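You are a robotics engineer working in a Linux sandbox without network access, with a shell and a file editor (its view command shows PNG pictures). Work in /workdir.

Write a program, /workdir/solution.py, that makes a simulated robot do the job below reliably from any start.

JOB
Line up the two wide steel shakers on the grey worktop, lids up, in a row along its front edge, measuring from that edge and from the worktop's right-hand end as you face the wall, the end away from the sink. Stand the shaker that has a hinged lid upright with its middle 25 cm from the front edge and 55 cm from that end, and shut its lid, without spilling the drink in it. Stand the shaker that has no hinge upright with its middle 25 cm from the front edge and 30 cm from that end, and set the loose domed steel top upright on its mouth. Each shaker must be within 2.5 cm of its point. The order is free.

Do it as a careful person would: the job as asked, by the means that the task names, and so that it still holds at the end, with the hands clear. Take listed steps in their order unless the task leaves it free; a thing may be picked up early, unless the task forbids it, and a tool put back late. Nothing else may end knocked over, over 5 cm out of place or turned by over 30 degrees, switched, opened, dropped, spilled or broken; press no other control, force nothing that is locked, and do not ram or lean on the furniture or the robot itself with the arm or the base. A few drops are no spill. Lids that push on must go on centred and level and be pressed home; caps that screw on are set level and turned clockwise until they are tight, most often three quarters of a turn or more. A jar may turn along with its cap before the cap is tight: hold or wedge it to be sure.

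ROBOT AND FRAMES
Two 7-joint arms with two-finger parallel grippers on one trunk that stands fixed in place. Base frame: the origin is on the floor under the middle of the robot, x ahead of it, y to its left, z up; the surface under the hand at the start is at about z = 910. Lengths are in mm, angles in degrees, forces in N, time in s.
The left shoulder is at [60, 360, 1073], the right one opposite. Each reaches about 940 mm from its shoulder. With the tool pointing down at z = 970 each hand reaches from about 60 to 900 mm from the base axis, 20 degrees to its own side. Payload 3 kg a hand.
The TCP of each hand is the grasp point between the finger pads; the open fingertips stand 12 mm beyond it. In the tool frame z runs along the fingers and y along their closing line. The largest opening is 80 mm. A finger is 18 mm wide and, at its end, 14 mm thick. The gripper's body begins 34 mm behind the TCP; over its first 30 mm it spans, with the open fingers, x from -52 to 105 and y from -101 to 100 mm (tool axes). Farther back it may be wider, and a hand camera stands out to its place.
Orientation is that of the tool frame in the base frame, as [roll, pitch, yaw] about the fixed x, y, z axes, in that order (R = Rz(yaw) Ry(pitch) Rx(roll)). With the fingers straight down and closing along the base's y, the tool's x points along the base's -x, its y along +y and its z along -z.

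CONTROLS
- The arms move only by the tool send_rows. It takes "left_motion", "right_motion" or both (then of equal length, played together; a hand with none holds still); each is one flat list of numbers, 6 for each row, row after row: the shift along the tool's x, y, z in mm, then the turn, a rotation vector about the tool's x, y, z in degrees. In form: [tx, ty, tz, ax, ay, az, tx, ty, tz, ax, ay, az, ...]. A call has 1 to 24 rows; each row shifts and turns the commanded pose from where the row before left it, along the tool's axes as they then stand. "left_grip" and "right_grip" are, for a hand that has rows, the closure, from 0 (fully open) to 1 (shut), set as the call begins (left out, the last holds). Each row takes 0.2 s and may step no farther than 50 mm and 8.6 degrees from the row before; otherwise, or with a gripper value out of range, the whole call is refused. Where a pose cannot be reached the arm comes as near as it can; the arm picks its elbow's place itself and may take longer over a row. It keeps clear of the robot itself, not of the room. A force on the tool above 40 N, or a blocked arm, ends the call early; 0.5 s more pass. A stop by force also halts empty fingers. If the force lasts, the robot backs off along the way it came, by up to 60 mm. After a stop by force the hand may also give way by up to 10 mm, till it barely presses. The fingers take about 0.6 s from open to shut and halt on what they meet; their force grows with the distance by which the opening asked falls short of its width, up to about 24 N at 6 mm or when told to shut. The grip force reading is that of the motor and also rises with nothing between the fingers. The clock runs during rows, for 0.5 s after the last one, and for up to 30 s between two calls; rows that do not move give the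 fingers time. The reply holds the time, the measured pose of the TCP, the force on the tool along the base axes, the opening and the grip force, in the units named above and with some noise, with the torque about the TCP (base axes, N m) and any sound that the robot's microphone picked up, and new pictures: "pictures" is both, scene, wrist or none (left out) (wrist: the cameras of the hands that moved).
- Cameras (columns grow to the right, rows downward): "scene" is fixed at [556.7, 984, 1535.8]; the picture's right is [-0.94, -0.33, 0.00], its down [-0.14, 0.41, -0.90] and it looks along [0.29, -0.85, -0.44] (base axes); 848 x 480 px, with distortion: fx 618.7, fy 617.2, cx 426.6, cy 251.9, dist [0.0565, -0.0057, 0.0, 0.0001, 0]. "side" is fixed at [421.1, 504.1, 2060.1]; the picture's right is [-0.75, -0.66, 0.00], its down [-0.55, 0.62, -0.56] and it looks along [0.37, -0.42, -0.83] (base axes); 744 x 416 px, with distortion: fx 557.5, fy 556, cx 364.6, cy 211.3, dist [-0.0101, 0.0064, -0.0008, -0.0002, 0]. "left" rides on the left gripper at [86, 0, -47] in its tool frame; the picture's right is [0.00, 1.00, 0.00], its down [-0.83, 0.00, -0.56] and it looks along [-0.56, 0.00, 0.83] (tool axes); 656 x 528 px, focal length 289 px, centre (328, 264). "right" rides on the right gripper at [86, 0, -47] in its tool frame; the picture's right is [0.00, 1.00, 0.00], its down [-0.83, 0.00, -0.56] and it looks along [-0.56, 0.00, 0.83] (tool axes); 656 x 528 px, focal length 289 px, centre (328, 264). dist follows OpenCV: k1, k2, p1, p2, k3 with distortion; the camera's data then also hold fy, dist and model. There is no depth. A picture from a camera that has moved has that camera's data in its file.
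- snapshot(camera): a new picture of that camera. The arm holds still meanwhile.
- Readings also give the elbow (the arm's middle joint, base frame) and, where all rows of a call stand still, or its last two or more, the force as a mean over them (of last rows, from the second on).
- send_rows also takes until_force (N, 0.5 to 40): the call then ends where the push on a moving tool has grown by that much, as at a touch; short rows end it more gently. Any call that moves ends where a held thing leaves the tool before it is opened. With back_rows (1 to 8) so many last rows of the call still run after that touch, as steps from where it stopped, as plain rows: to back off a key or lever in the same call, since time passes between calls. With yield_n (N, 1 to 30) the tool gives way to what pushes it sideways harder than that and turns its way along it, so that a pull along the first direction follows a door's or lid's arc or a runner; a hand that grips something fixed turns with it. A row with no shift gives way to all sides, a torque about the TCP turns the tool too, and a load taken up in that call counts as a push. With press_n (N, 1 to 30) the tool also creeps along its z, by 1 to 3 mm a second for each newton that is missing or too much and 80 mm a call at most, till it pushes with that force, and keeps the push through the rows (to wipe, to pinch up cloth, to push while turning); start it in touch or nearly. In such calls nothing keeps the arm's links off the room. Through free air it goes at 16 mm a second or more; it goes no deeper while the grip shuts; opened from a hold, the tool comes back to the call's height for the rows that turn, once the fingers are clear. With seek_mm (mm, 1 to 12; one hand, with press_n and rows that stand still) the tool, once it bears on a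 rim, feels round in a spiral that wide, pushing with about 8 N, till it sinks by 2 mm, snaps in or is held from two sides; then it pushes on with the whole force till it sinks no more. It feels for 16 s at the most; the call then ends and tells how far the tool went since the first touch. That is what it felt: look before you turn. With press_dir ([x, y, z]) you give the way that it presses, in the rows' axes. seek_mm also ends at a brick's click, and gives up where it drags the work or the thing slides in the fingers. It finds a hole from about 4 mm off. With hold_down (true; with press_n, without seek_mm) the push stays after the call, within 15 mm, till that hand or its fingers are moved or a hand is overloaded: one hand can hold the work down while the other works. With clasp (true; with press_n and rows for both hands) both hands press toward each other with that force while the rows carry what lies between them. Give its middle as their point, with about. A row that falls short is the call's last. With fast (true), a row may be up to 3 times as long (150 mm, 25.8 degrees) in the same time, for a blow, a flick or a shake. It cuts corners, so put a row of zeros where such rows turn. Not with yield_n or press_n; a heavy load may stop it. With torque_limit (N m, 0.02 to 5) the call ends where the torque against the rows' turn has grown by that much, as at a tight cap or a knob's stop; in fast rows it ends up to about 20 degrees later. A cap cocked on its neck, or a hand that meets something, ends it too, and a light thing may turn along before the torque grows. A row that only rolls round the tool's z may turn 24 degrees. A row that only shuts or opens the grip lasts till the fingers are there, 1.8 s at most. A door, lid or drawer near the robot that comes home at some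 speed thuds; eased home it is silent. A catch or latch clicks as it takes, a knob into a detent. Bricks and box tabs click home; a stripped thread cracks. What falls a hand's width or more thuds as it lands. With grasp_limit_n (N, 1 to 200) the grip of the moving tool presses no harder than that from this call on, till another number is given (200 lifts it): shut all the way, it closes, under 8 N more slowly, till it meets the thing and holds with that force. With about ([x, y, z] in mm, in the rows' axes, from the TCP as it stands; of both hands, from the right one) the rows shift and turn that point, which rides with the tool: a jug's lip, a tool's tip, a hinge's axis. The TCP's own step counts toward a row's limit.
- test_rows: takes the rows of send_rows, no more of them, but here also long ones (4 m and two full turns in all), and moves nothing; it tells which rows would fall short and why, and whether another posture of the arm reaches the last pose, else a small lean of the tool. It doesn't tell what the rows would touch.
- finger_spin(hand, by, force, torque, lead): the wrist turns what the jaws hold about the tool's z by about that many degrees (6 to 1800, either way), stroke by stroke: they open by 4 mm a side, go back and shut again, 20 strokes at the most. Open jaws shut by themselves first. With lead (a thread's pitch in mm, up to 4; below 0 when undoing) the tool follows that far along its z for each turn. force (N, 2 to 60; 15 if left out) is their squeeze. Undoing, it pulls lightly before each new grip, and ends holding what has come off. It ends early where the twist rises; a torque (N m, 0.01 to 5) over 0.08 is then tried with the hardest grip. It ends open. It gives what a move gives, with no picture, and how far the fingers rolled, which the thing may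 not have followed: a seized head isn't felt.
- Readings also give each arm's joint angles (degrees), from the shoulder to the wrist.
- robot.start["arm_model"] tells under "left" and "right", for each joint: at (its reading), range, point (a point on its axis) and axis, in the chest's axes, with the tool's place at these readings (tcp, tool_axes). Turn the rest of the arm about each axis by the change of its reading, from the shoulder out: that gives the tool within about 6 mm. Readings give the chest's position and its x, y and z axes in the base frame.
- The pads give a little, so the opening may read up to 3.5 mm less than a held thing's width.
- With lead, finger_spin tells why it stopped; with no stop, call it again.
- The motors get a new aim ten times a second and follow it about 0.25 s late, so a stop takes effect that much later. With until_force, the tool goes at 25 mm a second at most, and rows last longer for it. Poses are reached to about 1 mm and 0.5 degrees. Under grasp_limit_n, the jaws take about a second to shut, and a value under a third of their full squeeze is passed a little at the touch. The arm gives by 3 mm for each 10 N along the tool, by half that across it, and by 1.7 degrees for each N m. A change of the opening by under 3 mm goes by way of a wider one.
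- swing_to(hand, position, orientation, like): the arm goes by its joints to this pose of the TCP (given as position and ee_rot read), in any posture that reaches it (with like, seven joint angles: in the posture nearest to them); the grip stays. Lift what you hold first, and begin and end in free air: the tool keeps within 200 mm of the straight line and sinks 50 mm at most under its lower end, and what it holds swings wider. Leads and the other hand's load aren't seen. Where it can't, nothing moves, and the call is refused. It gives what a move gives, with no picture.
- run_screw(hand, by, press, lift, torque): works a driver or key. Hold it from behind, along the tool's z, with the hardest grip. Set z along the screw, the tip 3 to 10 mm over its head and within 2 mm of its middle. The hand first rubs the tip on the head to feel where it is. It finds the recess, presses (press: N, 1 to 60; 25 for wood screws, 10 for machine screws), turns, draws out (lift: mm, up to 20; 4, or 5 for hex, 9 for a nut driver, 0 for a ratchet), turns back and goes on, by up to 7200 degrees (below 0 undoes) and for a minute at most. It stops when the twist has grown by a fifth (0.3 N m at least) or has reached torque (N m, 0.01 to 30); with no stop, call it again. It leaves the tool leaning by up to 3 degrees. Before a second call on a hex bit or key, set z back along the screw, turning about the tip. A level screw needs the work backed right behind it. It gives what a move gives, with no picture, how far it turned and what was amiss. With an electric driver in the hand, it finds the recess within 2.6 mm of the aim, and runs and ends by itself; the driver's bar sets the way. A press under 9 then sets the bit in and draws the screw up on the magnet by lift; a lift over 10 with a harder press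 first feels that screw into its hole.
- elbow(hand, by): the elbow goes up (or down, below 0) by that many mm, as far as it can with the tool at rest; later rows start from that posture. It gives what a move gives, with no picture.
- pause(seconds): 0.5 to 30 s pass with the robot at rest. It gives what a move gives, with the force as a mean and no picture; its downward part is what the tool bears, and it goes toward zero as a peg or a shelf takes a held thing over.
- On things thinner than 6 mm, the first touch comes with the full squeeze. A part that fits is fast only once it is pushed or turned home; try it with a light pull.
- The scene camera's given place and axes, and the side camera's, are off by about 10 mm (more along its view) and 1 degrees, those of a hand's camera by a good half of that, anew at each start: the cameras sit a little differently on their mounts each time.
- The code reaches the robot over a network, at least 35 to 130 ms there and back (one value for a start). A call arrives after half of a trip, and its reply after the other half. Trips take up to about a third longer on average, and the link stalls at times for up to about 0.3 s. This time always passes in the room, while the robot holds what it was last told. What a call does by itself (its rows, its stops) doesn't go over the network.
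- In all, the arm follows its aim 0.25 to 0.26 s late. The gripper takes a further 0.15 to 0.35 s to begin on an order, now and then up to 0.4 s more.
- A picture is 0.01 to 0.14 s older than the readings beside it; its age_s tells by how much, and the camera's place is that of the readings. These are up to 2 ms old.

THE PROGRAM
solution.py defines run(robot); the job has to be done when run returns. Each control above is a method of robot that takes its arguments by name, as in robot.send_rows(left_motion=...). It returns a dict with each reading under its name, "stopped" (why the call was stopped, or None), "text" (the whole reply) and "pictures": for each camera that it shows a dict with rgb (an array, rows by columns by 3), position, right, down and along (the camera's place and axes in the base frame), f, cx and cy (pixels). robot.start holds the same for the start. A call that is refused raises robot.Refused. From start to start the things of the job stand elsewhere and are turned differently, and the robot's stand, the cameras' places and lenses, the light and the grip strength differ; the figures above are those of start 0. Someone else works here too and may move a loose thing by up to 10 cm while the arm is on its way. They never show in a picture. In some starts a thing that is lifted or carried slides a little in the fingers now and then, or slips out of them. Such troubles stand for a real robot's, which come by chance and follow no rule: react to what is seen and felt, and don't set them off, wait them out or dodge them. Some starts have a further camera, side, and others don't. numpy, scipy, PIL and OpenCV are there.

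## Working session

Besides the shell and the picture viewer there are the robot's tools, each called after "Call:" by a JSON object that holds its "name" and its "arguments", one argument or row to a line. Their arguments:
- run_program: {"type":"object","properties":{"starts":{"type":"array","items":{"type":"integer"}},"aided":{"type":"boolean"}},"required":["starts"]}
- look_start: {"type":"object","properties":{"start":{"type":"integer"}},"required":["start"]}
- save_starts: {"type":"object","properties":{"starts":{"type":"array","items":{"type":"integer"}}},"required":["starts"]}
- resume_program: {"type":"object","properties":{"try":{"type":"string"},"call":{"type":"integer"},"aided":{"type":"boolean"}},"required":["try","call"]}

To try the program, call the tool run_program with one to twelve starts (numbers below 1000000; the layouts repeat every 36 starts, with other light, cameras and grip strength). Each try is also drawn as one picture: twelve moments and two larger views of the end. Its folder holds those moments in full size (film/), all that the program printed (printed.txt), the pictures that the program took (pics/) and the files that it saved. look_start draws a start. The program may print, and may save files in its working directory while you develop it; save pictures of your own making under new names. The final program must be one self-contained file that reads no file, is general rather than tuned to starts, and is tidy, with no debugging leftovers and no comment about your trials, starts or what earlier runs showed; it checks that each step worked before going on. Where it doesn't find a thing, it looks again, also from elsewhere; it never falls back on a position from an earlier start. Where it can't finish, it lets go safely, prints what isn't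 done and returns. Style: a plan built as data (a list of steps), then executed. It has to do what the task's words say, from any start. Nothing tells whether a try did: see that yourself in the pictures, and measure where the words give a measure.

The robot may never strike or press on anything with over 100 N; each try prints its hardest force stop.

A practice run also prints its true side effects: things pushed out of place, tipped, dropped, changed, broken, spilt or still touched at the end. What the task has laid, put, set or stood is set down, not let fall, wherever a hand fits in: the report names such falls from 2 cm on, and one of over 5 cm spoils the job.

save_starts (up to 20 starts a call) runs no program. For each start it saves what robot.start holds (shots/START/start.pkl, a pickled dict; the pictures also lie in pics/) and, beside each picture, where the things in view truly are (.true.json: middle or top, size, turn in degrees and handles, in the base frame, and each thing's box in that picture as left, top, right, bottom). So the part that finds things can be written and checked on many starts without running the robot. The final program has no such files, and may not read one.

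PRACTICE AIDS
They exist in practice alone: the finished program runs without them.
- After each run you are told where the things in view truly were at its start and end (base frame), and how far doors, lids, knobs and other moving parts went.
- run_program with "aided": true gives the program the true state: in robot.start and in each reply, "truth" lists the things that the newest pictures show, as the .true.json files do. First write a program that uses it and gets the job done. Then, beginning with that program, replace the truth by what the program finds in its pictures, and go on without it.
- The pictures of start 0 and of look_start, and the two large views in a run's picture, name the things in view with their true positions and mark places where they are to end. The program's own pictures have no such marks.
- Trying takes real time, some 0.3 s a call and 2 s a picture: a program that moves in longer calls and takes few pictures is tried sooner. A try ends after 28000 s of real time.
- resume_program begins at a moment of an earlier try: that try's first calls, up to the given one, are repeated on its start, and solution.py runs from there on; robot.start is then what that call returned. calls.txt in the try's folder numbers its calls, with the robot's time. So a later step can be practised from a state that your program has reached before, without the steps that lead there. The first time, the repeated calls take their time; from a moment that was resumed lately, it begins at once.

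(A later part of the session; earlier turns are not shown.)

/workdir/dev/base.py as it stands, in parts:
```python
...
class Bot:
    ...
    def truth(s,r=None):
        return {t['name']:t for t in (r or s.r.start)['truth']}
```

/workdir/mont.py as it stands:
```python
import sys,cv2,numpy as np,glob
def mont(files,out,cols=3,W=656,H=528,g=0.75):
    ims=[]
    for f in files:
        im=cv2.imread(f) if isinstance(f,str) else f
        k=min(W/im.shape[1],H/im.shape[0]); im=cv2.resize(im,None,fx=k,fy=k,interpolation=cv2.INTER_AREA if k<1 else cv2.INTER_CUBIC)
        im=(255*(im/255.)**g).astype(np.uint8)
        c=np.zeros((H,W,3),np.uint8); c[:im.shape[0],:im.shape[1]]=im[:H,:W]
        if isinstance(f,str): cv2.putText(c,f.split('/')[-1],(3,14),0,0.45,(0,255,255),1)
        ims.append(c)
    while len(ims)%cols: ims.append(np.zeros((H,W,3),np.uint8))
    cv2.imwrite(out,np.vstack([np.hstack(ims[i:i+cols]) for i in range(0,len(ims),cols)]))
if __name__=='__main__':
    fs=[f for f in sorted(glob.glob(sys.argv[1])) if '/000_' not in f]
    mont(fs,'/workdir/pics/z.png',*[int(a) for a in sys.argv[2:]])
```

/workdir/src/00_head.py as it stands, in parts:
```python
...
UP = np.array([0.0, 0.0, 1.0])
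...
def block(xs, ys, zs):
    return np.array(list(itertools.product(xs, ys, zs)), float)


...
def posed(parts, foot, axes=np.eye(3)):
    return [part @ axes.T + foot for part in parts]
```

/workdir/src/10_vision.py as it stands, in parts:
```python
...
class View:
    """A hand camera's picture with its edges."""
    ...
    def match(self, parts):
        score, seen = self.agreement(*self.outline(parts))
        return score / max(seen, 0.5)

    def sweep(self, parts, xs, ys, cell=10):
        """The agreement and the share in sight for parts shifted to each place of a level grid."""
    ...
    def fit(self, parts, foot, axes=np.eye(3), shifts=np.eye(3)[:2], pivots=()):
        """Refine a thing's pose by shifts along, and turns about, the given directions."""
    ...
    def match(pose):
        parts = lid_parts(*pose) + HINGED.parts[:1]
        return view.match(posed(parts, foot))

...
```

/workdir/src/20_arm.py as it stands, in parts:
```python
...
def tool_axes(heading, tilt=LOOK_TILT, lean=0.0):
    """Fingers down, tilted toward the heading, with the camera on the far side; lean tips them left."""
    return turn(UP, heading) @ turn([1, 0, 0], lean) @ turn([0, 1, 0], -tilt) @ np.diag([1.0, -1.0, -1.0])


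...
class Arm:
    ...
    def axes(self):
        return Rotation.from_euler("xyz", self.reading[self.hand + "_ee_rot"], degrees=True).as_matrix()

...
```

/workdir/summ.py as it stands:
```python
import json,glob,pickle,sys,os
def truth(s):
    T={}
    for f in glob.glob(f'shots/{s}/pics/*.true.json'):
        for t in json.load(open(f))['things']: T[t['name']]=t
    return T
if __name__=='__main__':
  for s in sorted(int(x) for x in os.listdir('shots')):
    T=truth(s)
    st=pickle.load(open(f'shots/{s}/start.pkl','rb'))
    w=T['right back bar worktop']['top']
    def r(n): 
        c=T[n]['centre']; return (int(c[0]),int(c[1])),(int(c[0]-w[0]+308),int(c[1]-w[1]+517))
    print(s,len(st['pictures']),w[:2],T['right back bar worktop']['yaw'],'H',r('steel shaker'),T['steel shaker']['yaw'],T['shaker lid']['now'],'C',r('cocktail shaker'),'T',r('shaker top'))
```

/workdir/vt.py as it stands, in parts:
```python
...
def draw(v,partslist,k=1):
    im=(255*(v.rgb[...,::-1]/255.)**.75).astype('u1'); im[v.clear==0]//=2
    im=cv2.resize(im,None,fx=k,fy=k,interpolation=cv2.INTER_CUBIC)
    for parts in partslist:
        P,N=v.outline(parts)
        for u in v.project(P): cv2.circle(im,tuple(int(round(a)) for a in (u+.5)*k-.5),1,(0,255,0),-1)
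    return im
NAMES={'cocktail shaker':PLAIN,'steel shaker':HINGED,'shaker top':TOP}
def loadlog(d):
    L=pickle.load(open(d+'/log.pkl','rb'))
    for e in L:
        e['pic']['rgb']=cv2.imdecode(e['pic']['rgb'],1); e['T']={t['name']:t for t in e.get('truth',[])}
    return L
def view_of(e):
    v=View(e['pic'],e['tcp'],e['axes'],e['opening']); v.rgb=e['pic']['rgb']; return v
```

View /workdir/start0/pics/000_scene.png

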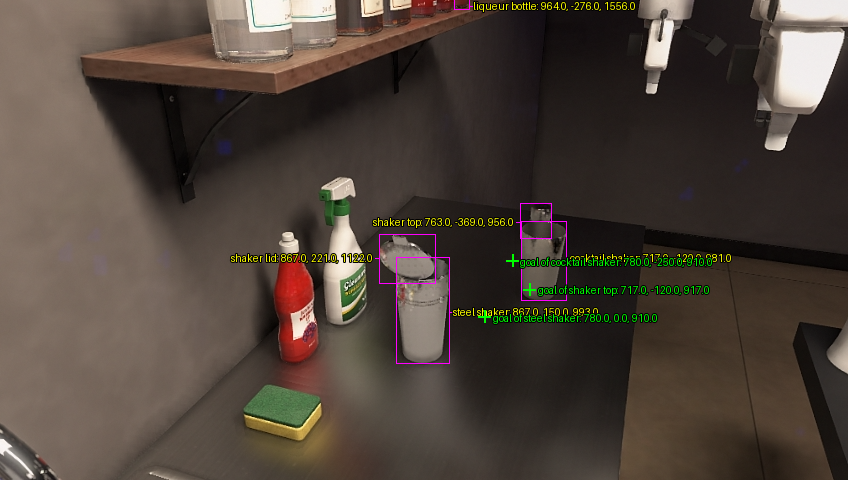

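```bash
cd /workdir && cat kin.py && python3 - <<'E'
from vt import *
for s in range(36):
    T=truth(s); w=np.array(T['right back bar worktop']['top'])+[-308,-517,0]
    o=f'{s:2d} corner {w[:2]}'
    for n in NAMES: o+=f' {n[:8]} {(np.array(T[n]["centre"])-w)[:2]}' if n in T else ' ---'
    print(o, T['steel shaker']['yaw'])
print(list(T.keys()))
print(T['shaker top'],T['shaker lid'])
E
```

```text
import numpy as np,pickle
from scipy.spatial.transform import Rotation as Rot
from scipy.optimize import least_squares
st=pickle.load(open('/workdir/shots/0/start.pkl','rb'))
def fk(h,q,pts=False):
    m=st['arm_model'][h]; R=np.eye(3); t=np.zeros(3); P=[]
    for i in range(7):
        a=np.array(m['axis'][i]);p=np.array(m['point'][i]); P.append(R@p+t+[0,0,1073])
        Ri=Rot.from_rotvec(a/np.linalg.norm(a)*np.radians(q[i]-m['at'][i])).as_matrix()
        t=R@(p-Ri@p)+t; R=R@Ri
    p=R@np.array(m['tcp'])+t+[0,0,1073]; Rt=R@np.array(m['tool_axes']).T
    return (p,Rt,P) if pts else (p,Rt)
def ik(h,p,R,q0):
    lo,hi=np.array(st['arm_model'][h]['range']).T
    def f(q):
        a,b=fk(h,q); return np.r_[a-p,Rot.from_matrix(b@R.T).as_rotvec()*300,0.01*(q-q0)]
    r=least_squares(f,np.clip(q0,lo+1,hi-1),bounds=(lo,hi))
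    return r.x,np.linalg.norm(r.fun[:6])
def ori(head,tilt,flip):
    R=Rot.from_euler('z',head,degrees=True).as_matrix()@Rot.from_euler('y',-tilt,degrees=True).as_matrix()@np.diag([-1,1,-1.])
    return R@np.diag([-1,-1,1.]) if flip else R
if __name__=='__main__':
  np.set_printoptions(precision=0,suppress=True,linewidth=200)
  for h,c,z in (('left',(943,250),1063),('left',(938,150),1063),('left',(780,0),1063),('left',(830,0),1063),('right',(844,-39),1040),('right',(837,-25),1040),('right',(780,-250),1040)):
    for head in (0,-20,-40):
      for tilt in (15,25,35,45):
        n=np.array([np.sin(np.radians(head)),-np.cos(np.radians(head))])
        p=np.r_[np.array(c)+42*n,z]
        q0=np.array([0,50,0,40,0,60,-170.])
        q,e=ik(h,p,ori(head,tilt,1),q0)
        if e<1: print(h,c,head,tilt,q); break
      else: print(h,c,head,'none')
 0 corner [ 530. -550.] cocktail [187. 430.] steel sh [337. 700.] shaker t [233. 181.] 0.0
 1 corner [ 530. -500.] cocktail [199. 414.] steel sh [345. 700.] shaker t [208. 155.] 0.0
 2 corner [ 580. -550.] cocktail [222. 438.] steel sh [321. 699.] shaker t [269. 153.] -12.0
 3 corner [ 530. -450.] cocktail [307. 425.] steel sh [397. 700.] shaker t [325. 148.] 0.0
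 4 corner [ 530. -500.] cocktail [217. 426.] steel sh [332. 700.] shaker t [216. 139.] 0.0
 5 corner [ 580. -450.] cocktail [228. 432.] steel sh [300. 719.] shaker t [224. 170.] 0.0
 6 corner [ 530. -550.] cocktail [286. 415.] steel sh [374. 693.] shaker t [286. 180.] 1.0
 7 corner [ 530. -500.] cocktail [249. 412.] steel sh [351. 681.] shaker t [256. 165.] -1.0
 8 corner [ 530. -500.] cocktail [185. 412.] steel sh [281. 700.] shaker t [232. 191.] 0.0
 9 corner [ 580. -500.] cocktail [265. 424.] steel sh [346. 700.] shaker t [296. 143.] 0.0
10 corner [ 530. -500.] cocktail [210. 443.] steel sh [298. 696.] shaker t [239. 184.] 9.0
11 corner [ 530. -450.] cocktail [202. 430.] steel sh [352. 700.] shaker t [231. 181.] 0.0
12 corner [ 580. -450.] cocktail [250. 418.] steel sh [363. 700.] shaker t [305. 140.] 0.0
13 corner [ 530. -500.] cocktail [225. 432.] steel sh [356. 700.] shaker t [220. 183.] 0.0
14 corner [ 580. -500.] cocktail [240. 411.] steel sh [322. 700.] shaker t [261. 180.] 0.0
15 corner [ 580. -450.] cocktail [264. 411.] steel sh [356. 700.] shaker t [243. 181.] 0.0
16 corner [ 530. -450.] cocktail [240. 430.] steel sh [406. 706.] shaker t [267. 189.] 16.0
17 corner [ 530. -500.] cocktail [289. 430.] steel sh [367. 705.] shaker t [301. 181.] -6.0
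18 corner [ 530. -450.] cocktail [206. 430.] steel sh [353. 715.] shaker t [248. 169.] 11.0
19 corner [ 580. -550.] cocktail [259. 417.] steel sh [358. 700.] shaker t [255. 168.] 0.0
20 corner [ 530. -500.] cocktail [240. 415.] steel sh [332. 700.] shaker t [199. 169.] 0.0
21 corner [ 580. -450.] cocktail [178. 413.] steel sh [342. 700.] shaker t [222. 150.] 0.0
22 corner [ 530. -550.] cocktail [211. 431.] steel sh [351. 700.] shaker t [231. 150.] 0.0
23 corner [ 530. -500.] cocktail [238. 414.] steel sh [385. 703.] shaker t [258. 152.] 4.0
24 corner [ 530. -450.] cocktail [189. 418.] steel sh [354. 700.] shaker t [231. 162.] 0.0
25 corner [ 530. -500.] cocktail [237. 432.] steel sh [360. 700.] shaker t [246. 179.] 0.0
26 corner [ 530. -500.] cocktail [271. 437.] steel sh [367. 700.] shaker t [318. 142.] 0.0
27 corner [ 530. -550.] cocktail [240. 420.] steel sh [330. 700.] shaker t [227. 179.] 0.0
28 corner [ 530. -500.] cocktail [231. 438.] steel sh [324. 700.] shaker t [204. 150.] 0.0
29 corner [ 530. -450.] cocktail [239. 420.] steel sh [369. 700.] shaker t [241. 161.] 0.0
30 corner [ 580. -550.] cocktail [215. 412.] steel sh [350. 707.] shaker t [234. 189.] 14.0
31 corner [ 530. -550.] cocktail [214. 439.] steel sh [348. 700.] shaker t [217. 174.] 0.0
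32 corner [ 530. -450.] cocktail [218. 430.] steel sh [368. 700.] shaker t [239. 187.] 0.0
33 corner [ 530. -500.] cocktail [228. 415.] steel sh [329. 692.] shaker t [262. 157.] -8.0
34 corner [ 530. -450.] cocktail [267. 432.] steel sh [370. 702.] shaker t [293. 183.] -2.0
35 corner [ 530. -500.] cocktail [273. 428.] steel sh [362. 700.] shaker t [255. 191.] 0.0
['steel shaker', 'right back bar worktop', 'shaker lid', 'cocktail shaker', 'shaker top']
{'name': 'shaker top', 'centre': [785.0, -309.0, 956.0], 'size': [86.0, 84.0, 93.0], 'yaw': 166.0, 'tilt': 0, 'foot_top_z': [910.0, 1003.0], 'handles': [[785.0, -309.0, 987.0]], 'box': [6, 247, 80, 300]} {'name': 'shaker lid', 'centre': [892.0, 271.0, 1122.0], 'handles': [[892.0, 292.0, 1168.0]], 'moves': 'turns', 'axis': [-1.0, 0.0, 0.0], 'pivot': [892.0, 248.0, 1078.0], 'now': 115.2, 'shut_open': [0.0, 120.0], 'box': [327, 360, 361, 422]}
```

```bash
cd /workdir && python3 - <<'E'
from vt import *
from mont import mont
ims=[]
for s in (2,5,12,19):
    L=loadlog(f'runs/010_start{s}')
    for i in (0,7,9):
        ims.append(L[i]['pic']['rgb'][...,::-1].copy())
mont(ims,'pics/z.png',3,590,475,0.7)
E
```

```text
(no output)
```

View /workdir/pics/z.png

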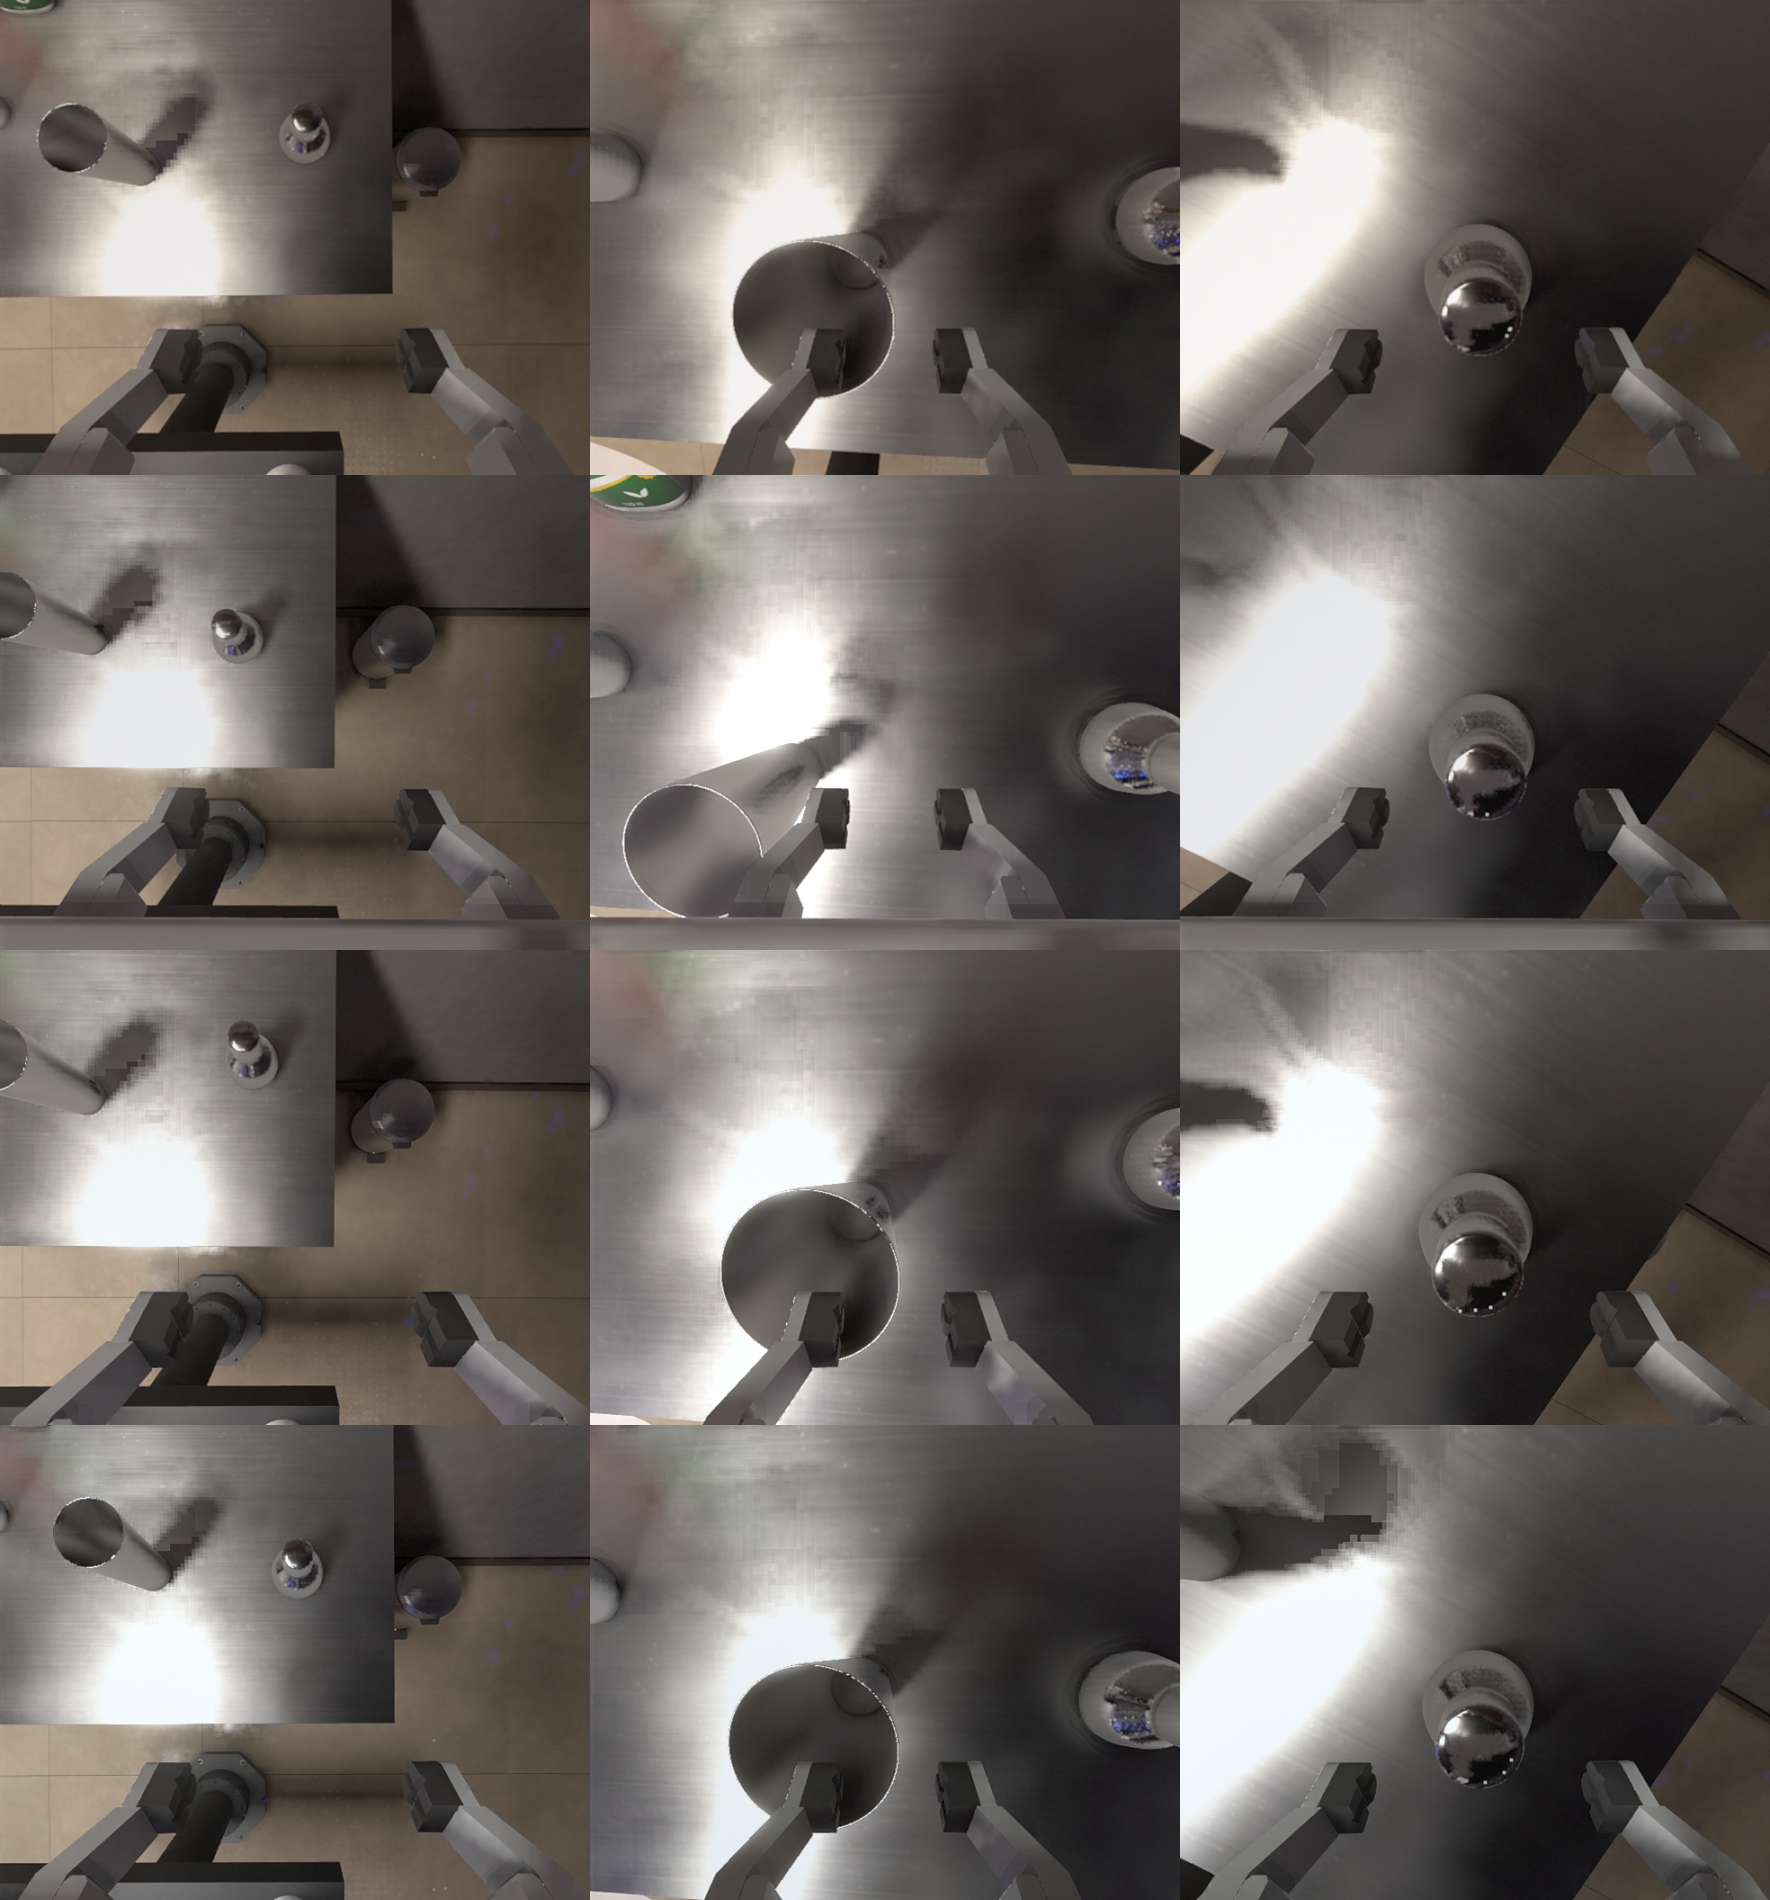

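```bash
cd /workdir && python3 - <<'E'
from vt import *
from mont import mont
L=loadlog('runs/010_start19')
e=L[7]; v=view_of(e)
print(e['opening'], (v.eye-e['tcp'])@e['axes'], v.axes@e['axes'], v.focal, v.centre)
out=[]
for i in (9,7):
    im=L[i]['pic']['rgb'][...,::-1]
    c=im[350:528,328:656] if i==9 else im[350:528,328:656]
    c=(255*(c/255.)**.6).astype('u1')
    c=cv2.resize(c,None,fx=4,fy=4,interpolation=cv2.INTER_CUBIC)
    for x in range(340,656,20): cv2.line(c,((x-328)*4+2,0),((x-328)*4+2,12),(0,255,0)); cv2.putText(c,str(x),((x-328)*4-12,26),0,.4,(0,255,0))
    for y in range(360,528,20): cv2.line(c,(0,(y-350)*4+2),(12,(y-350)*4+2),(0,255,0)); cv2.putText(c,str(y),(14,(y-350)*4+6),0,.4,(0,255,0))
    out.append(c)
cv2.imwrite('pics/z.png',np.vstack(out))
E
```

```text
35.9 [ 86.07  -0.15 -47.41] [[-0.    1.   -0.  ]
 [-0.83 -0.   -0.56]
 [-0.56  0.    0.83]] 288.6 [328. 264.]
```

View /workdir/pics/z.png

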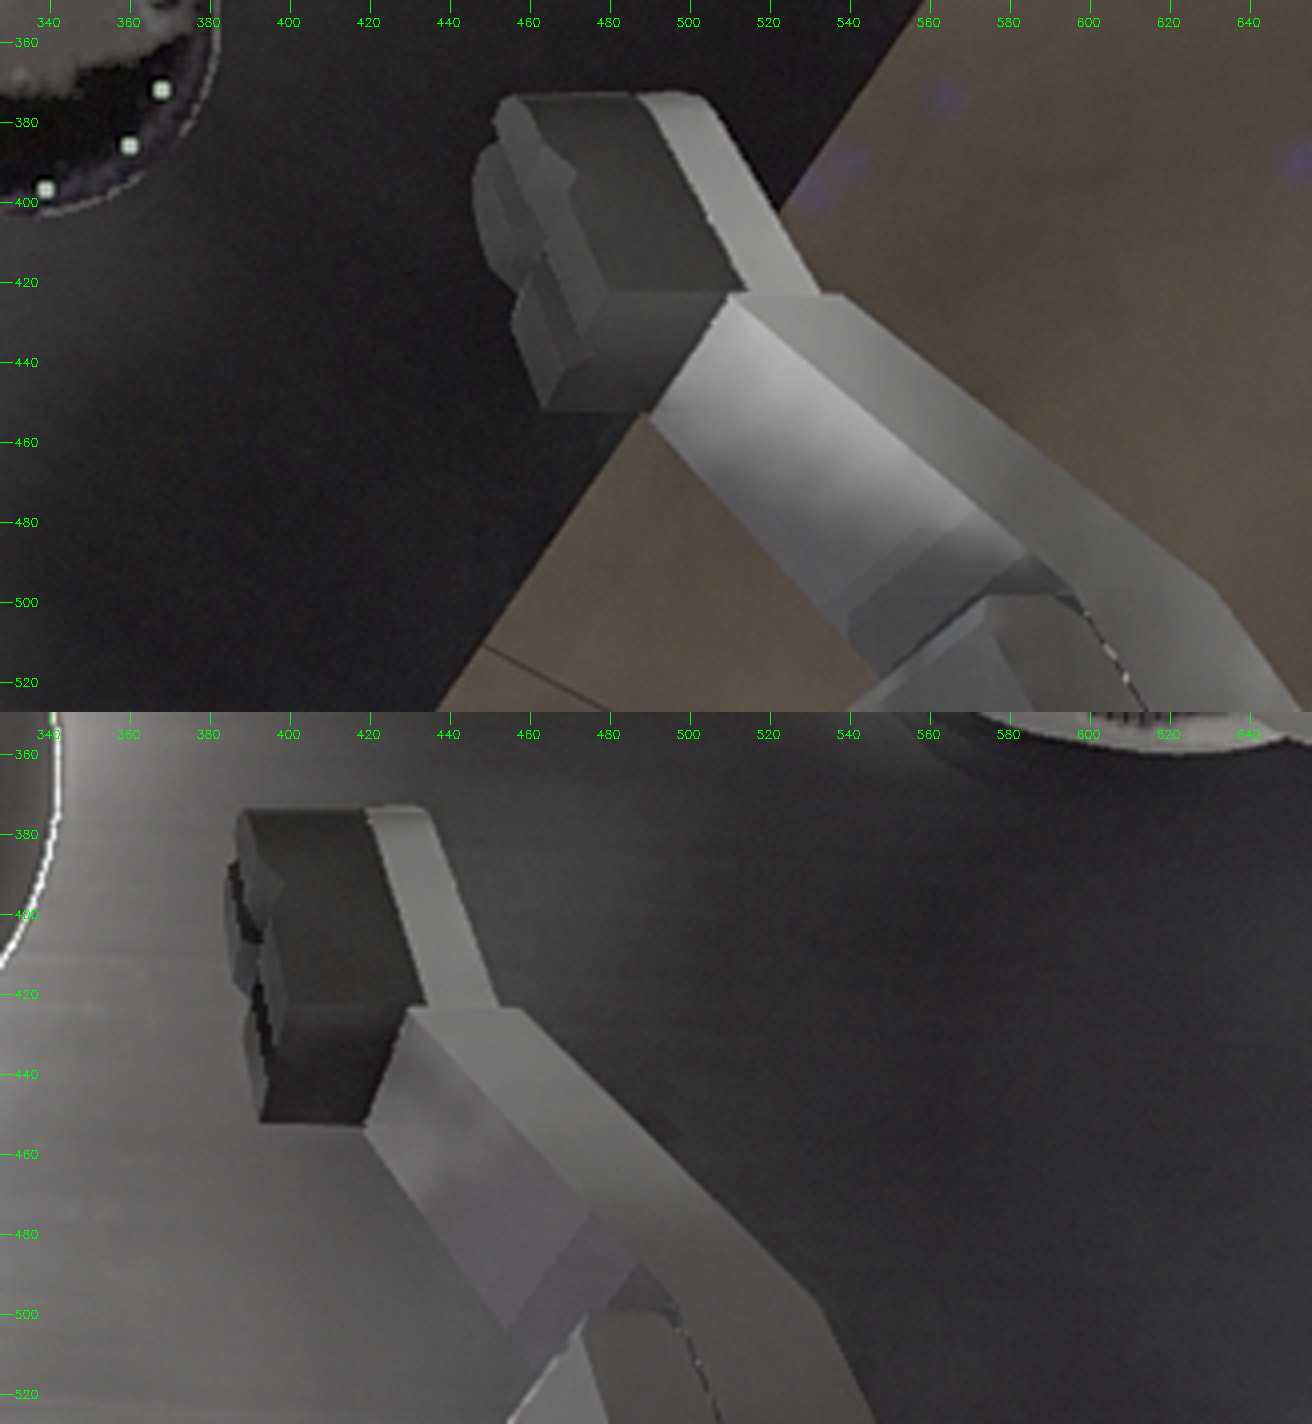

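```bash
cd /workdir && cat > t3.py <<'E'
from vt import *
L=loadlog('runs/010_start19'); e=L[7]; v=view_of(e)
cam=(v.eye-e['tcp'])@e['axes']; A=v.axes@e['axes']
P={'J':(458,373.5,389),'A':(487.5,373.5,419),'C':(503,374,434.5),'B':(514.5,422,433.5),'D':(532.5,422.5,452),'E':(537.5,423,457),'F':(631,497,532),'G':(463.5,452,392.5),'H':(488.5,452.5,418.5),'I':(510,423.5,429.5),'K':(480,422,399),'M':(539,506,455.5),'N':(574,498,474)}
for k,(u,w,u2) in P.items():
    d=288.6*22.05/(u-u2); p=cam+np.array([(u-328)/288.6*d,(w-264)/288.6*d,d])@A; print(k,round(d,1),p-[0,40,0])
E
python3 t3.py; python3 - <<'E'
import json,glob
for s in range(0,12):
    for h in('left','right'):
        p=json.load(open(f'/workdir/shots/{s}/pics/000_{h}.json')); print(s,h,p['f'],p['cx'],p['cy'],end=' | ')
    print()
print(p)
E
```

```text
J 92.2 [5.38 1.42 9.3 ]
A 92.9 [ 4.79 11.22  9.71]
C 92.9 [ 4.65 16.21  9.61]
B 78.6 [ 6.4  10.63 -6.51]
D 79.1 [ 5.79 15.88 -6.34]
E 79.1 [ 5.67 17.25 -6.42]
F 64.3 [  7.05  27.34 -23.34]
G 89.6 [-12.54   1.94  -5.97]
H 90.9 [-14.08  10.42  -5.47]
I 79.1 [ 5.56  9.71 -6.49]
K 78.6 [ 6.4   1.24 -6.51]
M 76.2 [ -9.59  15.57 -20.18]
N 63.6 [  7.66  14.09 -23.69]
0 left 288.6 328.0 264.0 | 0 right 288.6 328.0 264.0 | 
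1 left 288.6 328.0 264.0 | 1 right 288.6 328.0 264.0 | 
2 left 288.6 328.0 264.0 | 2 right 288.6 328.0 264.0 | 
3 left 288.6 328.0 264.0 | 3 right 288.6 328.0 264.0 | 
4 left 288.6 328.0 264.0 | 4 right 288.6 328.0 264.0 | 
5 left 288.6 328.0 264.0 | 5 right 288.6 328.0 264.0 | 
6 left 288.6 328.0 264.0 | 6 right 288.6 328.0 264.0 | 
7 left 288.6 328.0 264.0 | 7 right 288.6 328.0 264.0 | 
8 left 288.6 328.0 264.0 | 8 right 288.6 328.0 264.0 | 
9 left 288.6 328.0 264.0 | 9 right 288.6 328.0 264.0 | 
10 left 288.6 328.0 264.0 | 10 right 288.6 328.0 264.0 | 
11 left 288.6 328.0 264.0 | 11 right 288.6 328.0 264.0 | 
{'position': [311.0, -105.6, 1454.0], 'right': [0.001, 1.0, 0.003], 'down': [0.8274, -0.0026, 0.5617], 'along': [0.5617, 0.0019, -0.8274], 'f': 288.6, 'cx': 328.0, 'cy': 264.0, 'age_s': 0.042}
```

```bash
cd /workdir && cat > t4.py <<'E'
from vt import *
from mont import mont
def finger_parts(opening):
    pad=block((-9,9),(0,9.5),(-6.5,9.5)); back=block((-9,9),(9.5,14.8),(-6.5,9.5))
    shank=np.vstack([block((-9,9),(8.5,16),(-6.5,)),block((-10.4,10.4),(15,26),(-23.4,))])
    return [(p+[0,opening/2,0])*[1,s,1] for s in(-1,1) for p in(pad,back,shank)]
R=tool_axes(0)
def virt(p,tcp,tool):
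    q=dict(p); M=R@tool.T
    q['position']=M@(np.array(p['position'])-tcp)
    for k in('right','down','along'): q[k]=M@np.array(p[k])
    return q
def cal(v,tcp,tool,opening):
    parts=posed(finger_parts(opening),0,tool); best=(-1,)
    xs,ys=(c+np.arange(-14,14.1,.7) for c in tcp[:2])
    for z in tcp[2]+np.arange(-15,15.1,1.5):
        sc,se=v.sweep(posed(parts,z*UP),xs,ys,21); sc=sc/np.maximum(se,.5)
        i,j=np.unravel_index(sc.argmax(),sc.shape)
        if sc[i,j]>best[0]: best=(sc[i,j],[xs[i],ys[j],z])
    f,_=v.fit(parts,best[1],shifts=np.eye(3))
    return f,v.match(posed(parts,f)),parts
if __name__=='__main__':
  D=[];ims=[]
  for s in range(40):
    st=pickle.load(open(f'shots/{s}/start.pkl','rb'))
    for h in('left','right'):
        tool=Rotation.from_euler('xyz',st[h+'_ee_rot'],degrees=True).as_matrix(); p=virt(st['pictures'][h],np.array(st[h+'_position']),tool)
        v=View(p,np.zeros(3),R,80); v.clear[3:-3,3:-3]=1; v.rgb=p['rgb']
        t=time.time();f,q,parts=cal(v,np.zeros(3),R,st[h+'_gripper_width']); D.append(R.T@f)
        print(s,h,R.T@f,round(q,2),round(time.time()-t,1))
        if s in(0,1,2): ims.append(draw(v,[posed(parts,f)],2)[650:])
  D=np.array(D); print(D.mean(0),D.std(0))
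  mont(ims,'pics/z.png',1,1312,406,1)
E
python3 t4.py | awk 'NR%2==1{printf "%s | ",$0;next}1'
```

```text
0 left [ 3.61  1.58 -8.19] 0.8 0.5 | 0 right [0.21 2.5  3.71] 0.57 0.5
1 left [ 1.39 -4.24 -0.87] 0.64 0.5 | 1 right [-1.5  -0.62 -2.57] 0.67 0.5
2 left [ 0.03 -0.36 -1.23] 0.68 0.6 | 2 right [-6.88  1.77  5.7 ] 0.53 0.5
3 left [-11.54  -1.57  10.32] 0.63 0.5 | 3 right [ 1.65 -5.41  0.81] 0.52 0.5
4 left [-4.87  1.08 -1.73] 0.7 0.5 | 4 right [ 2.3  -0.26 -0.66] 0.53 0.4
5 left [ 7.04  3.89 -1.  ] 0.51 0.5 | 5 right [-5.79  2.68 12.26] 0.59 0.4
6 left [-3.13 -6.02  4.81] 0.64 0.6 | 6 right [-1.44 -4.79 -0.42] 0.6 0.5
7 left [-5.07 -1.19 12.57] 0.65 0.4 | 7 right [ 0.78  2.21 -1.46] 0.57 0.5
8 left [ 0.88 -3.42 -5.8 ] 0.74 0.4 | 8 right [ 3.99  4.23 -4.7 ] 0.65 0.4
9 left [ 6.27 -0.14 -5.25] 0.65 0.4 | 9 right [-2.75  5.36  1.11] 0.57 0.4
10 left [-5.72  0.36  2.42] 0.62 0.5 | 10 right [-4.11  0.81  5.22] 0.57 0.4
11 left [-7.38  5.89 -1.49] 0.7 0.4 | 11 right [ 0.14  7.42 -3.5 ] 0.6 0.5
12 left [-4.33  6.16  7.96] 0.6 0.4 | 12 right [-0.43  2.9  -4.45] 0.7 0.4
13 left [-10.8   -1.17   8.72] 0.63 0.5 | 13 right [-4.59  6.77  4.35] 0.58 0.5
14 left [-1.42 -3.77 -1.92] 0.65 0.4 | 14 right [2.29 4.94 1.24] 0.56 0.4
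15 left [-3.24  0.14 -2.37] 0.72 0.4 | 15 right [-5.38 -4.25  3.67] 0.58 0.4
16 left [ 2.45 -7.12  5.43] 0.61 0.4 | 16 right [-0.38  4.1   3.45] 0.53 0.5
17 left [-3.28 -6.51 -4.3 ] 0.74 0.4 | 17 right [-5.33 -2.91  4.91] 0.55 0.5
18 left [-1.94 -1.94  1.34] 0.62 0.4 | 18 right [1.68 2.44 3.6 ] 0.56 0.5
19 left [-2.05  2.61  8.71] 0.59 0.4 | 19 right [-3.41  1.98 -0.24] 0.62 0.5
20 left [ 6.09 -0.62 -5.35] 0.75 0.4 | 20 right [-1.86  2.34  0.66] 0.62 0.4
21 left [-0.86  1.85  2.08] 0.62 0.5 | 21 right [1.75 1.41 0.72] 0.57 0.4
22 left [-0.89 -0.16 -5.12] 0.72 0.4 | 22 right [-2.3  -4.64  4.23] 0.51 0.5
23 left [ 1.1  -2.67 -8.1 ] 0.72 0.4 | 23 right [ 5.71  3.17 -2.03] 0.55 0.4
24 left [-0.25  1.5   8.25] 0.59 0.4 | 24 right [4.95 0.14 3.11] 0.58 0.4
25 left [ 4.72 -2.68  4.21] 0.57 0.5 | 25 right [-4.48 -6.42  5.85] 0.59 0.5
26 left [-7.01  5.46 12.44] 0.54 0.4 | 26 right [0.63 3.11 3.05] 0.6 0.5
27 left [  2.49   1.76 -10.06] 0.78 0.5 | 27 right [-0.34 -1.21  2.3 ] 0.59 0.4
28 left [-7.23  2.69 13.23] 0.61 0.5 | 28 right [  8.15   2.46 -11.57] 0.63 0.4
29 left [-10.46  -1.19  15.07] 0.65 0.4 | 29 right [5.56 0.45 0.51] 0.56 0.4
30 left [-1.98  1.67 -0.71] 0.67 0.4 | 30 right [ 5.38 -2.97 -6.  ] 0.69 0.4
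31 left [ 5.16  0.79 -2.22] 0.61 0.5 | 31 right [-2.69 -3.07  2.65] 0.59 0.5
32 left [-1.66  1.41  1.85] 0.58 0.4 | 32 right [-2.57 -0.85  6.15] 0.58 0.4
33 left [ 3.74 -3.66  3.17] 0.55 0.5 | 33 right [-6.75  2.2  -6.91] 0.7 0.5
34 left [-0.21 -4.43 -4.91] 0.7 0.5 | 34 right [ 3.22  0.11 -4.25] 0.68 0.4
35 left [3.12 1.75 7.63] 0.61 0.4 | 35 right [-7.65 -4.8   6.57] 0.58 0.4
36 left [-2.9  -4.22 -0.95] 0.65 0.4 | 36 right [-1.24 -0.29 -6.49] 0.73 0.4
37 left [-4.36 -2.77 -5.65] 0.73 0.5 | 37 right [-6.4  -4.71 11.49] 0.49 0.5
38 left [0.48 2.57 7.56] 0.59 0.5 | 38 right [ 8.56  1.86 -4.06] 0.67 0.5
39 left [ 5.01 -2.86 -5.26] 0.74 0.5 | 39 right [ 7.88  1.08 -7.65] 0.69 0.5
[-0.78  0.02  1.07] [4.54 3.36 5.84] | 
```

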